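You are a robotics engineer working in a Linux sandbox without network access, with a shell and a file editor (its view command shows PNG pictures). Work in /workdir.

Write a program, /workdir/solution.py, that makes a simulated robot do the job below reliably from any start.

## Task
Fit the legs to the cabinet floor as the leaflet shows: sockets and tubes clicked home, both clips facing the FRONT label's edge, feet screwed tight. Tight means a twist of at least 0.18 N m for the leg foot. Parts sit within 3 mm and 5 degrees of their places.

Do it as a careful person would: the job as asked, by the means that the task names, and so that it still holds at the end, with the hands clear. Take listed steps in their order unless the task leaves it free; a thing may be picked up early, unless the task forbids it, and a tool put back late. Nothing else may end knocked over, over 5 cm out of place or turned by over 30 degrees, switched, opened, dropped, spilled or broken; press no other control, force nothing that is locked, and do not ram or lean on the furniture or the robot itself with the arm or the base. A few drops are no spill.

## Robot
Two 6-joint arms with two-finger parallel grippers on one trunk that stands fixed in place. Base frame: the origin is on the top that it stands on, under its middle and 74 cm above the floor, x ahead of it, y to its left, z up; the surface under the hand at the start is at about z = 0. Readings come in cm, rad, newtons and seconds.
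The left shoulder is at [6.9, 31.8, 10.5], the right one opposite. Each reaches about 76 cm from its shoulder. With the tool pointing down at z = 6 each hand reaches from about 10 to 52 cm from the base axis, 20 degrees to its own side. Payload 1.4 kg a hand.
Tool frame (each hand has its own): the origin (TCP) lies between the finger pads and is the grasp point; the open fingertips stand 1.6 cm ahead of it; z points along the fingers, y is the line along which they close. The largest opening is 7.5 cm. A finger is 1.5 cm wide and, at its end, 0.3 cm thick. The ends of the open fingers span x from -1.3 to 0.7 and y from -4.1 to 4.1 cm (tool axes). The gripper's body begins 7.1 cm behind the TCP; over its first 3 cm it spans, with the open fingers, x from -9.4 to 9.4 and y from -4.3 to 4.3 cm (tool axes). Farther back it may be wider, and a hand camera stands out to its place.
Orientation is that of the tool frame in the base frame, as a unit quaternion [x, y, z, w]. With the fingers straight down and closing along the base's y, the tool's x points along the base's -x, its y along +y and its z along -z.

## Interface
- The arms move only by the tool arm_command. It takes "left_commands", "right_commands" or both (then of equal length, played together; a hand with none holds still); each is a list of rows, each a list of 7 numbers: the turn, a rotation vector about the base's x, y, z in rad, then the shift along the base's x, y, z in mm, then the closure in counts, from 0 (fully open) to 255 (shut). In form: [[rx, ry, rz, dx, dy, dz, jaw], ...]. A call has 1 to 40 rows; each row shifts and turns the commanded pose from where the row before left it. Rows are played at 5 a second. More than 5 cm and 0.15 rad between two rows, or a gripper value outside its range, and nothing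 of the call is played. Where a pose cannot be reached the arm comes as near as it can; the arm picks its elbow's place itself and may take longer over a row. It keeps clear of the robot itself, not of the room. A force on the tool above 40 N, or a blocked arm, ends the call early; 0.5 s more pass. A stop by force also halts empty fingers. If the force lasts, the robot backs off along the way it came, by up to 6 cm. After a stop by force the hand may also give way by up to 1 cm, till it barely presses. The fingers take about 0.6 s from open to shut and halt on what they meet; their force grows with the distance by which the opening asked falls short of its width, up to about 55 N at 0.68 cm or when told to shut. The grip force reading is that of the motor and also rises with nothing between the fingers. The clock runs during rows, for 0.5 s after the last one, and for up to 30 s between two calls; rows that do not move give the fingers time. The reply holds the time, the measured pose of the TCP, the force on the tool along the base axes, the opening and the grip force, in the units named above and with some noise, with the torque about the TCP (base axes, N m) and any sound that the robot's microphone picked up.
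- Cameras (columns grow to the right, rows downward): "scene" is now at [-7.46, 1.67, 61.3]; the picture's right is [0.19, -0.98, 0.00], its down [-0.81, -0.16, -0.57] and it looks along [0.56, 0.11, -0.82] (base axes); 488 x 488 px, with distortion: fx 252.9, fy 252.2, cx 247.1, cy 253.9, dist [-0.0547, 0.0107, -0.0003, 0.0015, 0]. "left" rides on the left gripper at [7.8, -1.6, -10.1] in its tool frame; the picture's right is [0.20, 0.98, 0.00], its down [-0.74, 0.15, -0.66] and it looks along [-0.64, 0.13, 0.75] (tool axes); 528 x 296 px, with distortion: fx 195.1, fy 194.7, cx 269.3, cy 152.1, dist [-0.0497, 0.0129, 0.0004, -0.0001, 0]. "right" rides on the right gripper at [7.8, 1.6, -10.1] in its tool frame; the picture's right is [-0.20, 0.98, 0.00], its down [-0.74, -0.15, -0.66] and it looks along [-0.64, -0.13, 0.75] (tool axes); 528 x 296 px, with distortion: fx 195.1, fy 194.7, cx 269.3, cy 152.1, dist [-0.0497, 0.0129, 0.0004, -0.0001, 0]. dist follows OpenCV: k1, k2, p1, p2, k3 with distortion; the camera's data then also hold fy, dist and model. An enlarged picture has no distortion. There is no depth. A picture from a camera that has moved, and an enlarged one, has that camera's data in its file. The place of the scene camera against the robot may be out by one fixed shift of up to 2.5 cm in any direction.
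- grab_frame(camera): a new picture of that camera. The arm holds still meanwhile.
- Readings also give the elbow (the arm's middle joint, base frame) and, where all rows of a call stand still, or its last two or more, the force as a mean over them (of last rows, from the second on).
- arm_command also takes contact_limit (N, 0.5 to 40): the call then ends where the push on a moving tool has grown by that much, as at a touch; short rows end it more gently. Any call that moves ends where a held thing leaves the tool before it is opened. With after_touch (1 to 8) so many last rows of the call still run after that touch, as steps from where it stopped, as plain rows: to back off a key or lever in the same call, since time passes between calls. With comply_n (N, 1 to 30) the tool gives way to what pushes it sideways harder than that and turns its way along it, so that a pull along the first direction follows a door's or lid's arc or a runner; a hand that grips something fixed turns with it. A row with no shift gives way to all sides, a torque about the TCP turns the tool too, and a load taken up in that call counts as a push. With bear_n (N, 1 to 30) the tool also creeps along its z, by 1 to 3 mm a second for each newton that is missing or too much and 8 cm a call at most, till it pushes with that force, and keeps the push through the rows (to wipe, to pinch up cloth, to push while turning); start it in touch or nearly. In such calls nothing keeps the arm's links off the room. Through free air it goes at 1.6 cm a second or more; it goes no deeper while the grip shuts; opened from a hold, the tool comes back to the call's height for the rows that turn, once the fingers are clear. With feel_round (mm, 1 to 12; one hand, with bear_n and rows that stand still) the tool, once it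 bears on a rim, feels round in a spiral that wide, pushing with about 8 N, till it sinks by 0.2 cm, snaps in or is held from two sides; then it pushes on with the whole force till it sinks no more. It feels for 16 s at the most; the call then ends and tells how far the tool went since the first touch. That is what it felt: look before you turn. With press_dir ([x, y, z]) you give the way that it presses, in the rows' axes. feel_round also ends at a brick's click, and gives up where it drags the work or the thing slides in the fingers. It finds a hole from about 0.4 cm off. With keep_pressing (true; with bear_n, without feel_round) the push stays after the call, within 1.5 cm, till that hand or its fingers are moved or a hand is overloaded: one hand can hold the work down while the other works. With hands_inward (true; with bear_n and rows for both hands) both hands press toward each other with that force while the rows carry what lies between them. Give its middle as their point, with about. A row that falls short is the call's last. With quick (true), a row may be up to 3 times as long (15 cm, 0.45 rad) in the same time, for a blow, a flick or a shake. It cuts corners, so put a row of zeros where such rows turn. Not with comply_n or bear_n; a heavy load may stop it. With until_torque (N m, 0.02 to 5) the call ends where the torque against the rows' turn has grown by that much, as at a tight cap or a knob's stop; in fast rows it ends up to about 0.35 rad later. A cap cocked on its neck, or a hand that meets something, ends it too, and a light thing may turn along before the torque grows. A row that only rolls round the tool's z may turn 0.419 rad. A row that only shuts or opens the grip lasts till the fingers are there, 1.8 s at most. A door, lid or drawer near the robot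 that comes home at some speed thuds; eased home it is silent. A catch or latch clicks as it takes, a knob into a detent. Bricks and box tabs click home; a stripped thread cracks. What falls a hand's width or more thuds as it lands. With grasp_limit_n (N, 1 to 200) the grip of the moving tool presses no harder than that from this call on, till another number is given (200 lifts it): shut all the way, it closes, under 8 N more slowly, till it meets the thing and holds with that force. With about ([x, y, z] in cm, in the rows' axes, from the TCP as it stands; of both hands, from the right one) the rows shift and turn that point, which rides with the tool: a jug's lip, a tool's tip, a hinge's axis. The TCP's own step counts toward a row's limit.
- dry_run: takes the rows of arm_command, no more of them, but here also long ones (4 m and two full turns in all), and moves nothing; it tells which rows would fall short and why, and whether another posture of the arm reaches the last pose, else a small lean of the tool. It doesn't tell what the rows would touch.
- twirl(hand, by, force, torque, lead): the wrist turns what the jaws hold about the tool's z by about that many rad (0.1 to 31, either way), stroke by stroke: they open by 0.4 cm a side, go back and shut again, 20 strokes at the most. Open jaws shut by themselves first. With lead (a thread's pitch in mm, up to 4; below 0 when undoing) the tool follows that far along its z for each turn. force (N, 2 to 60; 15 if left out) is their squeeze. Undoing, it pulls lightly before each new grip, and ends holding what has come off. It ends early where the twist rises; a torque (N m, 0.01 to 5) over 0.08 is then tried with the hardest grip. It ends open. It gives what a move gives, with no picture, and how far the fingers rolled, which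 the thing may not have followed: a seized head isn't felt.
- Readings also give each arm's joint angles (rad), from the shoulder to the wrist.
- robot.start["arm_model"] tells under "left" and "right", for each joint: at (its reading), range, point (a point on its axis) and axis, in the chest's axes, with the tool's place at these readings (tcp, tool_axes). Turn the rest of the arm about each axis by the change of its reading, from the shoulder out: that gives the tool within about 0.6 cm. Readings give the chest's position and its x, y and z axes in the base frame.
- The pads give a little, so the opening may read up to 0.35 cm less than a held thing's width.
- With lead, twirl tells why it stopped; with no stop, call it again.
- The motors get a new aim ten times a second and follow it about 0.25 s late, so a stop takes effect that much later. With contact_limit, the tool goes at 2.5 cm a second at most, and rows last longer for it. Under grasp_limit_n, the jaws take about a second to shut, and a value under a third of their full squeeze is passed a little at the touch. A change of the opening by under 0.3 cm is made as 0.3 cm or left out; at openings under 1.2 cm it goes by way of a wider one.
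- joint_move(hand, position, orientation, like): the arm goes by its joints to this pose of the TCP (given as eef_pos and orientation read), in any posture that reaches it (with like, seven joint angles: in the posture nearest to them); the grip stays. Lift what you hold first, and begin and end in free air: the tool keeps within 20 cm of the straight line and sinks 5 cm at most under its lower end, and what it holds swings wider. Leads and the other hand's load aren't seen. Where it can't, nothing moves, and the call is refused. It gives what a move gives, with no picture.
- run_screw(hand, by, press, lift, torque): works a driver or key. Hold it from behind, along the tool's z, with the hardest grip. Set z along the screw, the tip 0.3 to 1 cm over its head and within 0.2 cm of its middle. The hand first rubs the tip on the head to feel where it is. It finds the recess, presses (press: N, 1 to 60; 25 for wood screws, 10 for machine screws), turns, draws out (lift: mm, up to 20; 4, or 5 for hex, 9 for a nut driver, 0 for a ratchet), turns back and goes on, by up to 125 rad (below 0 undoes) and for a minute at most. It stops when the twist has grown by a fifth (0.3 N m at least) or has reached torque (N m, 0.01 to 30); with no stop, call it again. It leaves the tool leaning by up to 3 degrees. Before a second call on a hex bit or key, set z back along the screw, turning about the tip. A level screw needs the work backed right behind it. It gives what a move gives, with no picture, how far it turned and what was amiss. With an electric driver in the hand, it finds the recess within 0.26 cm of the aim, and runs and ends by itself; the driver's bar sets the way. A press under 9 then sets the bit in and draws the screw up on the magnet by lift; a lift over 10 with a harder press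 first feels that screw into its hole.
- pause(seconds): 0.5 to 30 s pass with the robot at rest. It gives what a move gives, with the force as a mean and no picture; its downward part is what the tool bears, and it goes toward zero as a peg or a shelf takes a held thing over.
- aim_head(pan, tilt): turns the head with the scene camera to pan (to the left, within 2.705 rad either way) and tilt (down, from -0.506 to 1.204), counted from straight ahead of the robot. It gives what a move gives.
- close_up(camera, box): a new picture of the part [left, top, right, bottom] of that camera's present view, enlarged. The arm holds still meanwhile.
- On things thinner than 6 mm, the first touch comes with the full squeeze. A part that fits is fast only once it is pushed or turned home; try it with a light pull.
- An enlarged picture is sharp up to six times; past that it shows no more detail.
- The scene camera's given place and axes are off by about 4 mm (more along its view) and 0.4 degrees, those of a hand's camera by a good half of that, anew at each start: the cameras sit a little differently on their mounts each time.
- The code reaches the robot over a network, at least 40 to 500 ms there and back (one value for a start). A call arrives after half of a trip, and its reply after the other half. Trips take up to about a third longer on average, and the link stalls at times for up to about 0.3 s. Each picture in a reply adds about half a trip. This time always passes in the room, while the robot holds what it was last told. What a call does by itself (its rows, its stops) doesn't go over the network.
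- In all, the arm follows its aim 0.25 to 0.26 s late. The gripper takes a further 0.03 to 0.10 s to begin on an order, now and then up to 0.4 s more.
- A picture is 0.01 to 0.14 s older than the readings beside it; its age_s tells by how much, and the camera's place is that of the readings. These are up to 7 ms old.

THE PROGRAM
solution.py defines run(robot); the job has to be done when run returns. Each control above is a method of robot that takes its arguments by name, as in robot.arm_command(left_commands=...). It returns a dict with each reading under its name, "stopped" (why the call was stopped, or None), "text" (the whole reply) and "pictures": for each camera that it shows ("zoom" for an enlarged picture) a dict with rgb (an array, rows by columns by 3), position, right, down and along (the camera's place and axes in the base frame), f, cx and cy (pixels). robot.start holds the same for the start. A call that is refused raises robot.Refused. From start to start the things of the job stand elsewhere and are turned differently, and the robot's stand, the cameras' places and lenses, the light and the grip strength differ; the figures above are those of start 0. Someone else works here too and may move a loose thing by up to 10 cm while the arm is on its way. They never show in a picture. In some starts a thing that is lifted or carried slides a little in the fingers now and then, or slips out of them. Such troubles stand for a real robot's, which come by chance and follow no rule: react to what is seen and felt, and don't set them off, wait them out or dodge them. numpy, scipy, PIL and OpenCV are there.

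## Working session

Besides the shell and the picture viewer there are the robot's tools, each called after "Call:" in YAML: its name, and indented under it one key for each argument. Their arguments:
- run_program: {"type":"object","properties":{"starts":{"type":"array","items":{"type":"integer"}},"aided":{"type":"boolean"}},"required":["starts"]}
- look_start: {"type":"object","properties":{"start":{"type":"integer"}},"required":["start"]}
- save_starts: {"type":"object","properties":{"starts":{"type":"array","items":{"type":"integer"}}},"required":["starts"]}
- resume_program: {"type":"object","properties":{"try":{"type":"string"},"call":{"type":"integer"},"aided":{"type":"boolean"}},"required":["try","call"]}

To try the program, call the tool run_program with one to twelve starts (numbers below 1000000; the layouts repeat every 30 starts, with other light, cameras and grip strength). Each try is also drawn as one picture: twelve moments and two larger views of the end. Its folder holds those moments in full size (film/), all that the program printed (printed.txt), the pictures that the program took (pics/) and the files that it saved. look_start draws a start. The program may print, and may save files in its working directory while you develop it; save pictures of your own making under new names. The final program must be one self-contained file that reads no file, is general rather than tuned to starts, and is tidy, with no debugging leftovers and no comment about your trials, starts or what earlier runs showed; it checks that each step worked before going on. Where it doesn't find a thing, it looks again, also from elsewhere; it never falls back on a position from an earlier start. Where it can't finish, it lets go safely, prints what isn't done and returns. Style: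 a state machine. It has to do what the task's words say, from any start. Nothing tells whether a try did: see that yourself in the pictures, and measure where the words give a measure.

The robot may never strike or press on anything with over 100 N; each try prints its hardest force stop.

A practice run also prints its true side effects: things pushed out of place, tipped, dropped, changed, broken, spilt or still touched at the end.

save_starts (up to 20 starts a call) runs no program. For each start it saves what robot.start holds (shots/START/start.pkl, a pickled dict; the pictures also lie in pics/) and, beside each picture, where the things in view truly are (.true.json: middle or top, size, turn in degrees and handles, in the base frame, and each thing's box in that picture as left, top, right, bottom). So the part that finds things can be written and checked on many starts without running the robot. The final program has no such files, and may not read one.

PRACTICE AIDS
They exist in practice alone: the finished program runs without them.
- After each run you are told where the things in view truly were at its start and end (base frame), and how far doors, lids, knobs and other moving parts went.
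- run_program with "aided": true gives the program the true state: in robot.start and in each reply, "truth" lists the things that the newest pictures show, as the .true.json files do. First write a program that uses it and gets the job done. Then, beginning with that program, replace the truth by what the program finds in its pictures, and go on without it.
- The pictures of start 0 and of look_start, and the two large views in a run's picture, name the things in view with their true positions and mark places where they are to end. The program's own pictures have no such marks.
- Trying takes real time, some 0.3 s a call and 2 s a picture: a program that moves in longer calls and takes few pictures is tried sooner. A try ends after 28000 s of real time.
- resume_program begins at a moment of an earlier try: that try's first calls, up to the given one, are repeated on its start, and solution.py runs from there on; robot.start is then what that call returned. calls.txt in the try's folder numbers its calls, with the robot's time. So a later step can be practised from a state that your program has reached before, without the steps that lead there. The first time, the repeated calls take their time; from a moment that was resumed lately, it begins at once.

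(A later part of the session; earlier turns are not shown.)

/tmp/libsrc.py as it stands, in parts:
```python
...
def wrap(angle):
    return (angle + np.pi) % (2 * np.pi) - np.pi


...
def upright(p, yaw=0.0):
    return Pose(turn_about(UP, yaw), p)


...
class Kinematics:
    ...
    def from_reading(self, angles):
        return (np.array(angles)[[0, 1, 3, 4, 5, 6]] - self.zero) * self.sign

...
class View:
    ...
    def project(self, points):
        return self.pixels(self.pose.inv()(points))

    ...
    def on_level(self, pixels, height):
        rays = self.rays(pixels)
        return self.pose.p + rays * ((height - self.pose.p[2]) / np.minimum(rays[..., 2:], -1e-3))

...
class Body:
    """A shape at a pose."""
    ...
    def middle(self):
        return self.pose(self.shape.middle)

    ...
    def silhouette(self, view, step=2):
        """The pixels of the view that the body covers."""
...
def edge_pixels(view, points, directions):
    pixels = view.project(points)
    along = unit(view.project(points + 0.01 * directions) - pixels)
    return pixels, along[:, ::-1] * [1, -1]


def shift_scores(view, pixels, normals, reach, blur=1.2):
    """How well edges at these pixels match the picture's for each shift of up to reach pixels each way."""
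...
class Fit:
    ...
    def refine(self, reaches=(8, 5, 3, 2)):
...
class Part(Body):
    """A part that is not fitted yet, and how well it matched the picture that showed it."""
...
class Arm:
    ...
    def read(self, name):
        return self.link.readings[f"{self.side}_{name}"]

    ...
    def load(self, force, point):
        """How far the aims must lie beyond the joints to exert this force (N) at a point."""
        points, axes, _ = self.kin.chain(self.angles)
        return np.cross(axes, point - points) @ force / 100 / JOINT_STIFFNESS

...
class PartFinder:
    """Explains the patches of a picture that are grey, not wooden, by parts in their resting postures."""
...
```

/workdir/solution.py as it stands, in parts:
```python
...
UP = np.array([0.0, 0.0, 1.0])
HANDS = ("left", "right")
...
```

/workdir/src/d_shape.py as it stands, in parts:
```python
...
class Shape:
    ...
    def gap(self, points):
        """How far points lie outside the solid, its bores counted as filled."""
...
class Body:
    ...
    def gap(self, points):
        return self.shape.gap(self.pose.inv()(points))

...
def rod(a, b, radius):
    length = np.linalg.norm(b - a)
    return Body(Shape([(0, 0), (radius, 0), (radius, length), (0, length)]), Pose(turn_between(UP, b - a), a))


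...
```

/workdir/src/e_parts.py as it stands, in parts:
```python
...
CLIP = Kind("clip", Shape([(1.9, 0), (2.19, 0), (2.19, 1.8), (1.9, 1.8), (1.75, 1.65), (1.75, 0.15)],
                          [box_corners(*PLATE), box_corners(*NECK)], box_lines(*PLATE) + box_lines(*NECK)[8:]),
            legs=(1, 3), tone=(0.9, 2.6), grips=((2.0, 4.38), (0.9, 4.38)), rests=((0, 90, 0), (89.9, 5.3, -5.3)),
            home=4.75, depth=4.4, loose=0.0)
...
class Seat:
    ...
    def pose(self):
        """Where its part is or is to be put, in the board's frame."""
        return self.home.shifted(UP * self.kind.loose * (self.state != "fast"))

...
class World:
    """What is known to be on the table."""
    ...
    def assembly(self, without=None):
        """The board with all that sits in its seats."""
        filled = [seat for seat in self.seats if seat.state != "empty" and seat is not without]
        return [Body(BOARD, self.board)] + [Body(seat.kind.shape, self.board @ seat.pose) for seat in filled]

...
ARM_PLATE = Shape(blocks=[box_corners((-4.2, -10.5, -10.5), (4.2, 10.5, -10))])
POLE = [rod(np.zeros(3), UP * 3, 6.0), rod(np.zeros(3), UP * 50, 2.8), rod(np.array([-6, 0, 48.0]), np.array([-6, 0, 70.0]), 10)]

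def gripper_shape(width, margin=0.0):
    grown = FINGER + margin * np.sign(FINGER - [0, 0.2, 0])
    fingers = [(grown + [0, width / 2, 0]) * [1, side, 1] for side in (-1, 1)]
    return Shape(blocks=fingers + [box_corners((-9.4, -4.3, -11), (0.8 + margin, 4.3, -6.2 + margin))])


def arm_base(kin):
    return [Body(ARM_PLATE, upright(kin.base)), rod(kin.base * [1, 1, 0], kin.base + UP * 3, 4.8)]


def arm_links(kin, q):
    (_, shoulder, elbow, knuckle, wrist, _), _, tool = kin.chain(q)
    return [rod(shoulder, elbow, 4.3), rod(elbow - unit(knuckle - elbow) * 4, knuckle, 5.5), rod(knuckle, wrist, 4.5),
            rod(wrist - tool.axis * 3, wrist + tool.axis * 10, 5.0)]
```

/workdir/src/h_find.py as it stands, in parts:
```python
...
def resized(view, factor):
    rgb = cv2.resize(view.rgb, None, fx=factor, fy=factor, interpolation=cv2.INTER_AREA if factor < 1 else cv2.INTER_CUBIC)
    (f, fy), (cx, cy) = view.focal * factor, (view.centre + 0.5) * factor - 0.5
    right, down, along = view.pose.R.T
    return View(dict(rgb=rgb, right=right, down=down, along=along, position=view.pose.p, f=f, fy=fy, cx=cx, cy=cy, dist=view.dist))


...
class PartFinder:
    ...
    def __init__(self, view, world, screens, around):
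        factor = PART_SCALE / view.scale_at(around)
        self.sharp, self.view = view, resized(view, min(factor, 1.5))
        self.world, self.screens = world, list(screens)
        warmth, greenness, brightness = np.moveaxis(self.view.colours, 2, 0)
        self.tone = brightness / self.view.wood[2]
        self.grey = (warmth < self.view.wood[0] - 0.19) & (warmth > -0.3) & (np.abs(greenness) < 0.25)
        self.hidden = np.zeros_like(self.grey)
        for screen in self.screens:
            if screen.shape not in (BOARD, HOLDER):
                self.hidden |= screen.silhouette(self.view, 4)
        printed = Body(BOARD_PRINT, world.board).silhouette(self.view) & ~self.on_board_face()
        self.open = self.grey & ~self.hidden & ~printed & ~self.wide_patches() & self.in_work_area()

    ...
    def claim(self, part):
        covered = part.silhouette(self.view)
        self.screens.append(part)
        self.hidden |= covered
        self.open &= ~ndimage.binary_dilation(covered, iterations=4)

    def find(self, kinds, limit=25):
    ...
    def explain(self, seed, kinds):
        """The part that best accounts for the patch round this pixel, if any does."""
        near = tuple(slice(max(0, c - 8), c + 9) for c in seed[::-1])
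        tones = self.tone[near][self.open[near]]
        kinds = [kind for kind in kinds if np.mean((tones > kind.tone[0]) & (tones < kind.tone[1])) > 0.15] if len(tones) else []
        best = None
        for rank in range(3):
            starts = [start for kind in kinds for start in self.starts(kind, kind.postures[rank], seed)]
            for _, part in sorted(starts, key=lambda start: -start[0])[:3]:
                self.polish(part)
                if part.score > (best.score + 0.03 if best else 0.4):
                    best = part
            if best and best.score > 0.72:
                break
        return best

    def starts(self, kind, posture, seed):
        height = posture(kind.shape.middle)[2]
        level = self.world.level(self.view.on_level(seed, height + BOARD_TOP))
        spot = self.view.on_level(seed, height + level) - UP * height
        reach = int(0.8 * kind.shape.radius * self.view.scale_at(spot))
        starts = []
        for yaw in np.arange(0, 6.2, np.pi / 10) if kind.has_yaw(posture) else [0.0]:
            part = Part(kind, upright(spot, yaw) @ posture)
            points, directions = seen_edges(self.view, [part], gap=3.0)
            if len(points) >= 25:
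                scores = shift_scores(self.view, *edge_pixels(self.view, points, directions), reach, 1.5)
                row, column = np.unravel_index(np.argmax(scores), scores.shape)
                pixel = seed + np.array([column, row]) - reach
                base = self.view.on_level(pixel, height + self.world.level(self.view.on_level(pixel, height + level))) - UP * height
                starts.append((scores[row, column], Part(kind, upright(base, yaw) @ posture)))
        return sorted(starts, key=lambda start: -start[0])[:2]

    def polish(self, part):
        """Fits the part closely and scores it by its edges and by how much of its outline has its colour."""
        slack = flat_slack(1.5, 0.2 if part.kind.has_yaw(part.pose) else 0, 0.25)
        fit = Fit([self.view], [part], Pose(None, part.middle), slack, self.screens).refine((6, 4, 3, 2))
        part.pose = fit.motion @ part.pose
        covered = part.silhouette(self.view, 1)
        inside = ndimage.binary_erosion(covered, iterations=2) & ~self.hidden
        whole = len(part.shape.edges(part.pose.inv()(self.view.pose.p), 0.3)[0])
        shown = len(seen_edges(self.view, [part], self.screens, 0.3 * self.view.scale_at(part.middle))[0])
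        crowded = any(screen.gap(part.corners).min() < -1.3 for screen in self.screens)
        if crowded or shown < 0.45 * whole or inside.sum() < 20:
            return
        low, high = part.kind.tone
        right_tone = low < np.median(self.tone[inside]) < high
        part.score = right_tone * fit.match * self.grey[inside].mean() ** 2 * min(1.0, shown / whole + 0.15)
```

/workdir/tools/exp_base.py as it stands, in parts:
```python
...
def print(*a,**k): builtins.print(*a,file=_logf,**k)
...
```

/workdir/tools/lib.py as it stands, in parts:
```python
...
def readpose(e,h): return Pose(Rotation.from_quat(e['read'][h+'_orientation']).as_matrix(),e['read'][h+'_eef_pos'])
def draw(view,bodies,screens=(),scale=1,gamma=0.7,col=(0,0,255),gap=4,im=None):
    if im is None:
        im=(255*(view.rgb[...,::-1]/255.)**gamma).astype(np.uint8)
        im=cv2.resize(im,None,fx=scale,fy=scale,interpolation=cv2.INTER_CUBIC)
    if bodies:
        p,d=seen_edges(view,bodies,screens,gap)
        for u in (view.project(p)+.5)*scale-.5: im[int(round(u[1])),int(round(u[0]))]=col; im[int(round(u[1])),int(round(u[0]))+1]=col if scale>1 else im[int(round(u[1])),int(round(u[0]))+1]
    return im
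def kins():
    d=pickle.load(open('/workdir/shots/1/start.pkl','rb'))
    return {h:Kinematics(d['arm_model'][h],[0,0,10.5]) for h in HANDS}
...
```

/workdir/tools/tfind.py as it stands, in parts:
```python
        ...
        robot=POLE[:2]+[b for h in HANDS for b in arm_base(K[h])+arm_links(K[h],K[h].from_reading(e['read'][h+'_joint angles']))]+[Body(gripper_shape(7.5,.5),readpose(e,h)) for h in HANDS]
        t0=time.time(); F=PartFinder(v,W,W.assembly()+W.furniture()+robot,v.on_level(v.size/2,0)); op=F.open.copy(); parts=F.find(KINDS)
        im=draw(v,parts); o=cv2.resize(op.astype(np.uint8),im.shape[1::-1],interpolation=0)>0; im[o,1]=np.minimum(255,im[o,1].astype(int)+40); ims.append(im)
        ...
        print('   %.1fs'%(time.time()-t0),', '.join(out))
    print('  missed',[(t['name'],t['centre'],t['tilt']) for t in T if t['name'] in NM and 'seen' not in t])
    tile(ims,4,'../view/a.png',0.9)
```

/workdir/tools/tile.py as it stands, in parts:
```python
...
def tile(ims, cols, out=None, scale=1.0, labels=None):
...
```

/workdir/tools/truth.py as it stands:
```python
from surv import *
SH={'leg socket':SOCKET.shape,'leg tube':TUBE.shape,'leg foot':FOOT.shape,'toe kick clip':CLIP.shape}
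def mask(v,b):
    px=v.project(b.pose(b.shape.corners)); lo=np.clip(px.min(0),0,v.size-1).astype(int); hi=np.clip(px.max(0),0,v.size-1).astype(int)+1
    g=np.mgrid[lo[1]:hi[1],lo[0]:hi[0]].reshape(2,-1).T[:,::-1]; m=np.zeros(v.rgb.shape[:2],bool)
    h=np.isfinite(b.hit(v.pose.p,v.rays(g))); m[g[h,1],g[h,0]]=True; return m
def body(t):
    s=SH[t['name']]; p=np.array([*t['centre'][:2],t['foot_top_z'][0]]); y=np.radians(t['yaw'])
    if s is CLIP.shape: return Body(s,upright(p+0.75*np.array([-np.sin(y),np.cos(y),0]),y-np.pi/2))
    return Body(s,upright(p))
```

View /workdir/view/a.png

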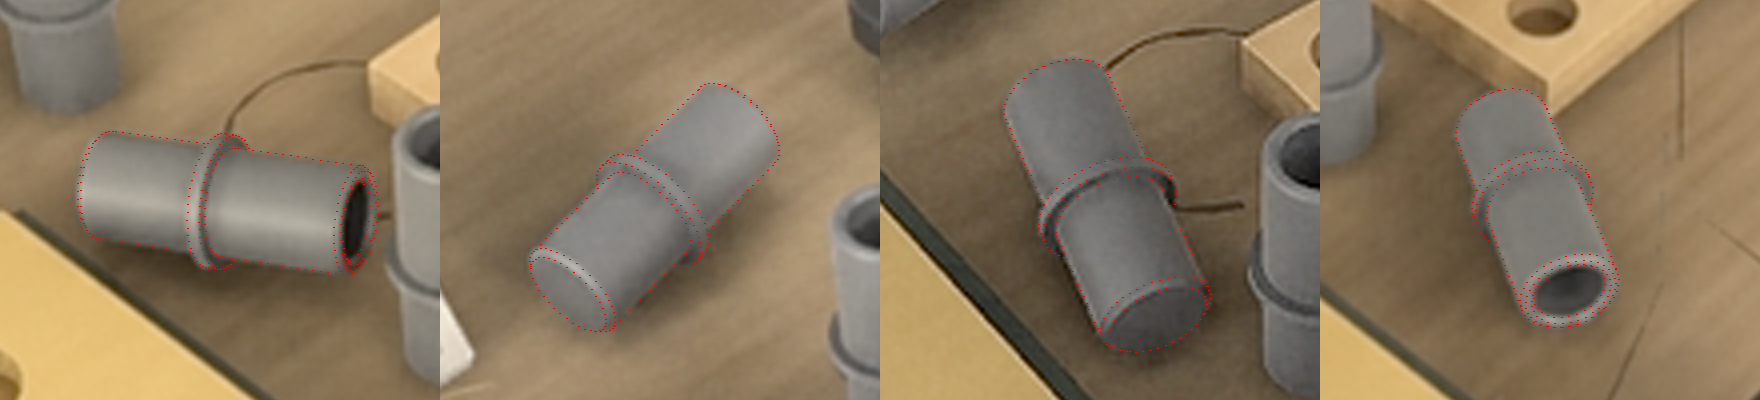

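```bash
cd /workdir && python3 - <<'EOF'
p='src/h_find.py'; s=open(p).read()
s=s.replace('''            starts = [start for kind in kinds for start in self.starts(kind, kind.postures[rank], seed)]
            for _, part in sorted(starts, key=lambda start: -start[0])[:3]:
                self.polish(part)
                if part.score > (best.score + 0.03 if best else 0.4):
                    best = part
''','''            for part in [part for kind in kinds for part in self.starts(kind, kind.postures[rank], seed)]:
                self.polish(part)
                part.score -= 0.03 * rank
                if part.score > (best.score if best else 0.4):
                    best = part
''')
s=s.replace('''    def starts(self, kind, posture, seed):
''','''    def starts(self, kind, posture, seed):
        """Where near the seed the kind's edges match best in this posture, and where they do when it is turned round."""
''')
s=s.replace("np.arange(0, 6.2, np.pi / 10)","np.arange(0, 6.2, np.pi / 14)")
s=s.replace('''starts.append((scores[row, column], Part(kind, upright(base, yaw) @ posture)))
        return sorted(starts, key=lambda start: -start[0])[:2]''','''starts.append((scores[row, column], yaw, Part(kind, upright(base, yaw) @ posture)))
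        starts = sorted((start for start in starts if start[0] > 0.12), key=lambda start: -start[0])
        turned = [start for start in starts if abs(wrap(start[1] - starts[0][1])) > 2.5]
        return [start[2] for start in starts[:2] + turned[:1]]''')
s=s.replace(".refine((6, 4, 3, 2))",".refine((7, 5, 3, 2))")
s=s.replace("self.sharp, self.view = view, resized(view, min(factor, 1.5))","self.view = resized(view, min(factor, 1.5))")
s+='''

def merged(world, parts):
    """The best of the sightings of each part, and no more parts than are still needed."""
    kept = []
    for part in sorted(parts, key=lambda part: -part.score):
        wanted = sum(seat.kind is part.kind and seat.state == "empty" for seat in world.seats)
        apart = all(other.gap(part.middle[None])[0] > 0.8 for other in kept)
        if apart and sum(other.kind is part.kind for other in kept) < wanted:
            kept.append(part)
    return kept
'''
open(p,'w').write(s)
p='tools/tfind.py'; s=open(p).read()
s=s.replace("op=F.open.copy(); parts=F.find(KINDS)","[F.claim(p) for p in W.parts if p.score>0.6]; op=F.open.copy(); parts=F.find(KINDS); W.parts=merged(W,W.parts+parts)")
s=s.replace("    print('  missed'","    print('  final',len(W.parts),[(p.kind.name,round(p.score,2),round(min(np.linalg.norm(p.middle-t['centre']) for t in T),1)) for p in W.parts if p.score<.58])\n    print('  missed'")
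open(p,'w').write(s)
EOF
cd tools; python3 tfind.py | sed 's/np.float64//g'
```

```text
0 board (array([33.692, 21.776,  2.   ]), 0.011) holder (array([  2.654, -39.257,   0.2  ]), 1.56) leaflet (array([18.261, -0.407, -2.   ]), 0.033) 0.1 0.8 0.4
   1.2s foot 0.67/0.1
   0.9s foot 0.62/0.1, foot 0.68/0.1
   9.2s socket 0.63/0.1, socket 0.70/0.2, socket 0.53/0.2, clip 0.84/0.1
   1.4s socket 0.58/0.2, clip 0.84/0.0
   3.6s foot 0.63/0.1
   5.5s tube 0.73/0.2, tube 0.70/0.1, **clip 0.46/59.4 [ 59. -83.   3.] tilt 90
   5.8s 
   0.7s socket 0.56/0.2
  final 11 []
  missed [('leg tube', [14.5, 5.3, 2.1], 84), ('leg socket', [27.1, 64.6, 1.9], 0), ('leg tube', [45.8, -4.8, 4.4], 0)]
2 board (array([ 32.667, -20.333,   2.   ]), 0.0) holder (array([  2.743, -39.695,   0.2  ]), -0.01) leaflet (array([17.625,  1.002, -2.   ]), -0.026) 0.1 0.9 0.4
   6.7s tube 0.75/0.1, tube 0.76/0.3, tube 0.68/0.2, **tube 0.60/0.1 [ 50. -46.   4.] tilt 180, foot 0.61/0.1
   4.4s tube 0.76/0.1, foot 0.65/0.2, foot 0.65/0.1
   3.2s socket 0.69/0.2, socket 0.68/0.2, socket 0.61/0.3, socket 0.60/0.2, clip 0.78/0.2
   3.2s socket 0.61/0.2, clip 0.83/0.2
   5.8s 
   0.8s 
   6.1s 
   0.1s 
  final 13 []
  missed [('leg foot', [23.1, -70.6, 2.3], 0)]
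3 board (array([ 31.333, -19.833,   2.   ]), -0.0) holder (array([  2.827, -39.25 ,   0.2  ]), -0.0) leaflet (array([18.866,  1.56 , -2.   ]), 0.03) 0.1 0.9 0.5
   7.2s tube 0.75/0.3, foot 0.59/0.4, tube 0.79/0.3, tube 0.71/0.3, tube 0.65/0.3, foot 0.51/0.2
   2.2s foot 0.66/0.4, foot 0.63/0.4
   1.7s socket 0.61/0.3, socket 0.64/0.3, clip 0.64/0.2
   0.4s clip 0.82/0.3
   7.7s foot 0.72/0.7
   0.7s 
   5.8s socket 0.65/0.8
   1.1s socket 0.61/0.9
  final 14 [('foot', (0.51), (0.2))]
  missed []
10 board (array([29.833, -9.5  ,  2.   ]), -0.0) holder (array([  2.733, -39.557,   0.2  ]), 0.0) leaflet (array([19.609,  0.029, -2.   ]), 0.002) 0.1 0.9 0.5
   5.1s foot 0.64/0.1, tube 0.78/0.1, tube 0.59/0.6, foot 0.65/0.1, tube 0.76/0.1, tube 0.69/0.1, foot 0.68/0.1
   4.3s tube 0.76/0.1, foot 0.68/0.1
   3.5s socket 0.71/0.1, socket 0.72/0.1, socket 0.72/0.1, socket 0.72/0.1, clip 0.72/0.0
   0.5s clip 0.85/0.0
   7.3s 
   1.0s 
   4.1s 
   1.1s 
  final 14 []
  missed []
12 board (array([29.667, 21.333,  2.   ]), -0.0) holder (array([  2.445, -39.154,   0.2  ]), -0.0) leaflet (array([18.979,  0.693, -2.   ]), -0.001) 0.1 1.1 0.5
   0.8s foot 0.66/0.1, tube 0.74/0.1
   0.9s foot 0.64/0.1, tube 0.77/0.1
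   3.4s socket 0.54/0.2, socket 0.53/0.3, **clip 0.64/1.0 [56. 47.  1.] tilt 0, **clip 0.41/1.1 [47. 62.  1.] tilt 0
   2.4s socket 0.59/0.2, socket 0.58/0.2, **clip 0.42/2.9 [45. 61.  3.] tilt 90
   8.3s foot 0.53/0.4, foot 0.62/0.5
   4.6s tube 0.73/0.5, **clip 0.42/58.5 [ 61. -86.   3.] tilt 90, **clip 0.43/44.4 [ 47. -76.   3.] tilt 90
   0.3s 
   1.9s 
  final 11 [('foot', (0.53), (0.4)), ('clip', (0.43), (44.4))]
  missed [('toe kick clip', [56.3, 48.0, 0.9], 0), ('toe kick clip', [45.9, 62.2, 0.9], 0), ('leg tube', [25.6, -5.8, 2.1], 84), ('leg socket', [16.3, 51.6, 1.9], 0), ('leg socket', [22.6, 60.2, 1.9], 0)]
15 board (array([ 31.167, -18.5  ,   2.   ]), 0.0) holder (array([  2.908, -39.261,   0.2  ]), -0.01) leaflet (array([18.924, -4.707, -2.   ]), 0.0) 0.1 0.9 0.4
   7.2s **clip 0.42/4.3 [ 51. -53.   3.] tilt 90, foot 0.59/0.4, tube 0.76/0.3, tube 0.72/0.4, tube 0.68/0.3
   2.8s tube 0.78/0.3, foot 0.52/0.4, foot 0.61/0.4
   2.8s socket 0.67/0.3, socket 0.64/0.4, clip 0.54/0.4
   2.3s **clip 0.64/0.5 [47. 24.  1.] tilt 0, clip 0.55/0.2
   7.1s foot 0.75/0.5
   2.0s 
   6.8s socket 0.66/0.8
   1.8s socket 0.57/0.9, clip 0.80/0.8
  final 13 [('socket', (0.57), (0.9)), ('foot', (0.52), (0.4))]
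  missed [('toe kick clip', [47.1, 24.6, 0.9], 0), ('leg foot', [27.4, -71.5, 2.3], 0)]
17 board (array([ 33.5, -20.5,   2. ]), 0.0) holder (array([  2.571, -39.403,   0.2  ]), -0.01) leaflet (array([17.244, -0.979, -2.   ]), 0.047) 0.1 0.9 0.4
   8.4s tube 0.76/0.1, tube 0.70/0.2, tube 0.66/0.1, **tube 0.43/0.5 [ 53. -44.   4.] tilt 180, foot 0.44/0.3
   4.3s tube 0.65/0.2, foot 0.61/0.3
   2.3s socket 0.67/0.4, socket 0.68/0.3, socket 0.61/0.5
   1.3s clip 0.79/0.2, clip 0.83/0.2
   7.8s **socket 0.41/17.4 [  4. -46.   3.] tilt 106
   4.0s 
   5.5s 
   0.9s socket 0.55/0.8
  final 12 [('socket', (0.55), (0.8)), ('foot', (0.44), (0.3))]
  missed [('leg foot', [22.0, -71.2, 2.3], 0), ('leg foot', [39.8, -72.5, 2.3], 0)]
18 board (array([ 33.333, -20.167,   2.   ]), 0.0) holder (array([ -1.011, -38.697,   0.2  ]), 1.49) leaflet (array([17.656,  0.95 , -2.   ]), -0.029) 0.1 0.9 0.5
   9.6s tube 0.65/0.1, tube 0.69/0.0, **tube 0.58/0.1 [ 48. -46.   4.] tilt 180, foot 0.58/0.1, tube 0.65/0.1
   3.2s foot 0.61/0.3, tube 0.78/0.1, foot 0.65/0.4
   3.5s socket 0.64/0.4, socket 0.69/0.2, socket 0.62/0.4
   2.1s clip 0.83/0.1, **clip 0.63/0.4 [46. 24.  1.] tilt 0
   6.7s 
   1.3s 
   4.3s 
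   0.8s socket 0.67/0.3
  final 13 []
  missed [('toe kick clip', [45.2, 23.9, 0.9], 0), ('leg foot', [28.1, -72.5, 2.3], 0)]
```

```bash
cd /workdir && python3 - <<'EOF'
p='src/h_find.py'; s=open(p).read()
s=s.replace('''                scores = shift_scores(self.view, *edge_pixels(self.view, points, directions), reach, 1.5)
''','''                scores = shift_scores(self.view, *edge_pixels(self.view, points, directions), reach, 1.5)
                scores += 0.3 * self.fill_scores(part, reach) - 0.3
''')
s=s.replace('''    def polish(self, part):''','''    def fill_scores(self, part, reach):
        """How much of the part's outline is filled with unexplained grey, for each shift of up to reach pixels each way."""
        covered = part.silhouette(self.view).astype(np.float32)
        left, top, width, height = cv2.boundingRect(covered.astype(np.uint8))
        filled = np.pad(self.open + 0.7 * self.hidden, reach, constant_values=0.7).astype(np.float32)
        filled = filled[top:top + height + 2 * reach, left:left + width + 2 * reach]
        return cv2.matchTemplate(filled, covered[top:top + height, left:left + width], cv2.TM_CCORR) / covered.sum()

    def polish(self, part):''')
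s=s.replace("if start[0] > 0.12)","if start[0] > 0.07)").replace("(best.score if best else 0.4)","(best.score if best else 0.48)")
open(p,'w').write(s)
EOF
cd tools; python3 tfind.py 12 15 18 17 | sed 's/np.float64//g'; python3 tfind.py 12 > /dev/null
```

```text
12 board (array([29.667, 21.333,  2.   ]), -0.0) holder (array([  2.445, -39.154,   0.2  ]), -0.0) leaflet (array([18.979,  0.693, -2.   ]), -0.001) 0.1 0.9 0.5
   1.0s foot 0.66/0.1, tube 0.74/0.1
   0.9s foot 0.64/0.1, tube 0.77/0.1
   3.3s socket 0.54/0.2, socket 0.53/0.3, clip 0.80/0.1
   4.4s socket 0.59/0.2, socket 0.58/0.2
   9.1s foot 0.53/0.4, foot 0.62/0.5
   4.5s tube 0.73/0.5
   0.2s 
   2.3s 
  final 10 [('foot', (0.53), (0.4))]
  missed [('toe kick clip', [45.9, 62.2, 0.9], 0), ('leg tube', [25.6, -5.8, 2.1], 84), ('leg socket', [16.3, 51.6, 1.9], 0), ('leg socket', [22.6, 60.2, 1.9], 0)]
15 board (array([ 31.167, -18.5  ,   2.   ]), 0.0) holder (array([  2.908, -39.261,   0.2  ]), -0.01) leaflet (array([18.924, -4.707, -2.   ]), 0.0) 0.1 1.0 0.4
   10.5s foot 0.59/0.4, tube 0.76/0.3, tube 0.72/0.4, tube 0.68/0.3, **tube 0.58/0.3 [ 48. -49.   4.] tilt 180
   3.5s tube 0.78/0.3, foot 0.52/0.4, foot 0.61/0.4
   3.6s socket 0.67/0.3, socket 0.64/0.4, clip 0.54/0.4
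   3.1s **clip 0.64/0.5 [47. 24.  1.] tilt 0, clip 0.55/0.2
   7.0s foot 0.75/0.5
   1.9s 
   7.4s socket 0.66/0.8
   2.2s socket 0.57/0.9, clip 0.80/0.8
  final 13 [('socket', (0.57), (0.9)), ('foot', (0.52), (0.4))]
  missed [('toe kick clip', [47.1, 24.6, 0.9], 0), ('leg foot', [27.4, -71.5, 2.3], 0)]
18 board (array([ 33.333, -20.167,   2.   ]), 0.0) holder (array([ -1.011, -38.697,   0.2  ]), 1.49) leaflet (array([17.656,  0.95 , -2.   ]), -0.029) 0.1 1.0 0.5
   10.7s tube 0.65/0.1, tube 0.69/0.0, **tube 0.58/0.1 [ 48. -46.   4.] tilt 180, foot 0.58/0.1, tube 0.65/0.1
   3.4s foot 0.61/0.3, tube 0.78/0.1, foot 0.65/0.4
   4.2s socket 0.64/0.4, socket 0.69/0.2, socket 0.62/0.4
   1.4s clip 0.83/0.1, clip 0.81/0.1
   5.9s 
   1.1s 
   3.7s 
   0.9s socket 0.67/0.3
  final 13 []
  missed [('leg foot', [28.1, -72.5, 2.3], 0)]
17 board (array([ 33.5, -20.5,   2. ]), 0.0) holder (array([  2.571, -39.403,   0.2  ]), -0.01) leaflet (array([17.244, -0.979, -2.   ]), 0.047) 0.1 0.9 0.4
   9.7s tube 0.76/0.1, tube 0.70/0.2, tube 0.66/0.1
   4.8s tube 0.65/0.2, foot 0.61/0.3
   2.8s socket 0.67/0.4, socket 0.68/0.3, socket 0.61/0.5
   1.3s clip 0.79/0.2, clip 0.83/0.2
   9.4s 
   4.6s 
   5.1s 
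   0.9s socket 0.55/0.8
  final 11 [('socket', (0.55), (0.8))]
  missed [('leg foot', [15.2, -59.7, 2.3], 0), ('leg foot', [22.0, -71.2, 2.3], 0), ('leg foot', [39.8, -72.5, 2.3], 0)]
```

View /workdir/view/a.png

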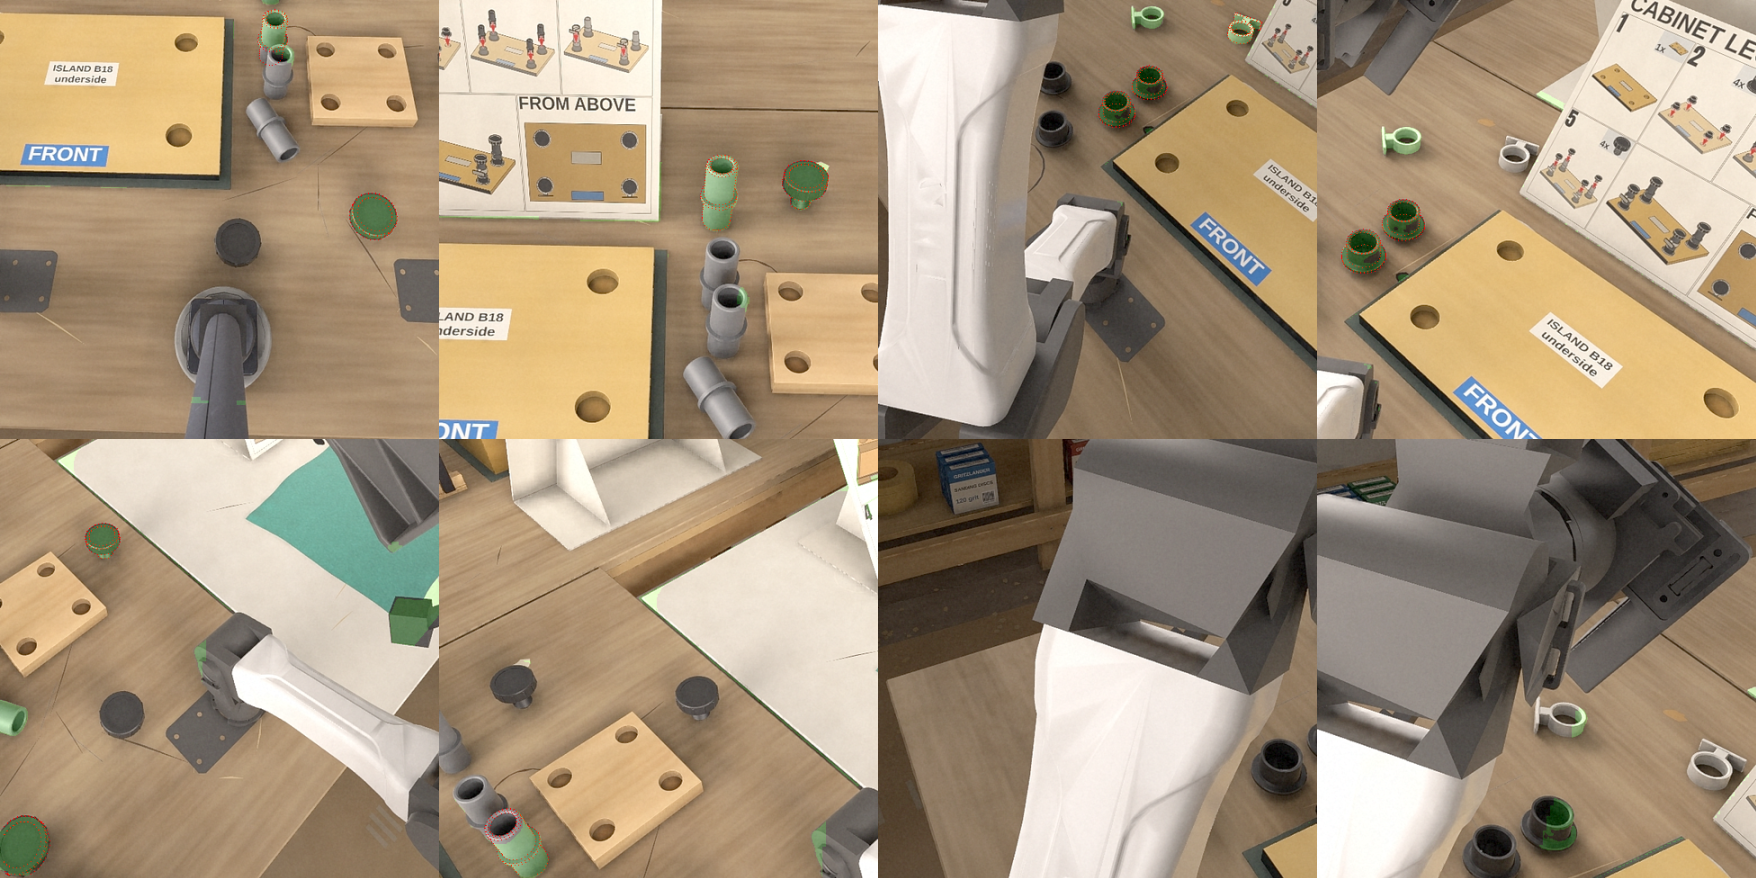

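```bash
cd /workdir && python3 - <<'EOF'
p='src/e_parts.py'; s=open(p).read()
s=s.replace("rod(np.zeros(3), UP * 50, 2.8), rod(np.array([-6, 0, 48.0]), np.array([-6, 0, 70.0]), 10)]","rod(UP * 2, np.array([-21.0, 0, 52]), 3.0)]\nHEAD = rod(np.array([-13.0, 0, 50]), np.array([-13.0, 0, 72]), 13.0)")
open(p,'w').write(s)
EOF
cd tools; cat > an12.py <<'EOF'
from truth import *
K=kins(); ims=[]
for s,k,c in ((12,3,(45.9,62.2,.9)),(15,3,(47.1,24.6,.9)),(15,2,(41.9,10.6,.9))):
    V,T,board,f=load(s); W=World(); W.board=board
    tag,v,e=[x for x in V if x[0]=='tile'][k]
    robot=POLE+[b for h in HANDS for b in arm_base(K[h])+arm_links(K[h],K[h].from_reading(e['read'][h+'_joint angles']))]+[Body(gripper_shape(7.5,.5),readpose(e,h)) for h in HANDS]
    F=PartFinder(v,W,W.assembly()+robot,v.on_level(v.size/2,0)); seed=F.view.project(np.array(c)).astype(int)
    d=cv2.GaussianBlur(F.open.astype(np.float32),(0,0),8.8); print(d[seed[1]-15:seed[1]+15,seed[0]-15:seed[0]+15].max(),[t['yaw']-90 for t in T if t['centre'][0]==c[0]])
    ps=F.starts(CLIP,CLIP.postures[0],seed)
    for p in ps:
        y=np.degrees(p.pose.yaw); F.polish(p); print(y,np.degrees(p.pose.yaw),p.score,p.middle)
    u=seed*4; im=draw(F.view,[max(ps,key=lambda p:p.score)],scale=4,gap=2); ims.append(im[max(0,u[1]-200):u[1]+200,max(0,u[0]-220):u[0]+220])
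V,T,board,f=load(0); v=V[0][1]; im=draw(v,[]); im[POLE[0].silhouette(v)|POLE[1].silhouette(v),1]+=60; ims.append(im[88:])
tile(ims,4,'../view/a.png')
EOF
python3 an12.py
```

```text
0.75929093 [-220.0]
141.42857142857142 140.35801547180054 0.0 [46.003 62.202  0.903]
128.57142857142858 139.87970732611166 0.0 [46.01  62.211  0.9  ]
-12.857142857142872 -13.034108006816856 0.31490833543011787 [47.346 61.557  0.891]Traceback (most recent call last):
  File "/workdir/tools/an12.py", line 8, in <module>
    d=cv2.GaussianBlur(F.open.astype(np.float32),(0,0),8.8); print(d[seed[1]-15:seed[1]+15,seed[0]-15:seed[0]+15].max(),[t['yaw']-90 for t in T if t['centre'][0]==c[0]])
                                                                   ~~~~~~~~~~~~~~~~~~~~~~~~~~~~~~~~~~~~~~~~~~~~~~~~~~^^
    return umr_maximum(a, axis, None, out, keepdims, initial, where)
ValueError: zero-size array to reduction operation maximum which has no identity
```

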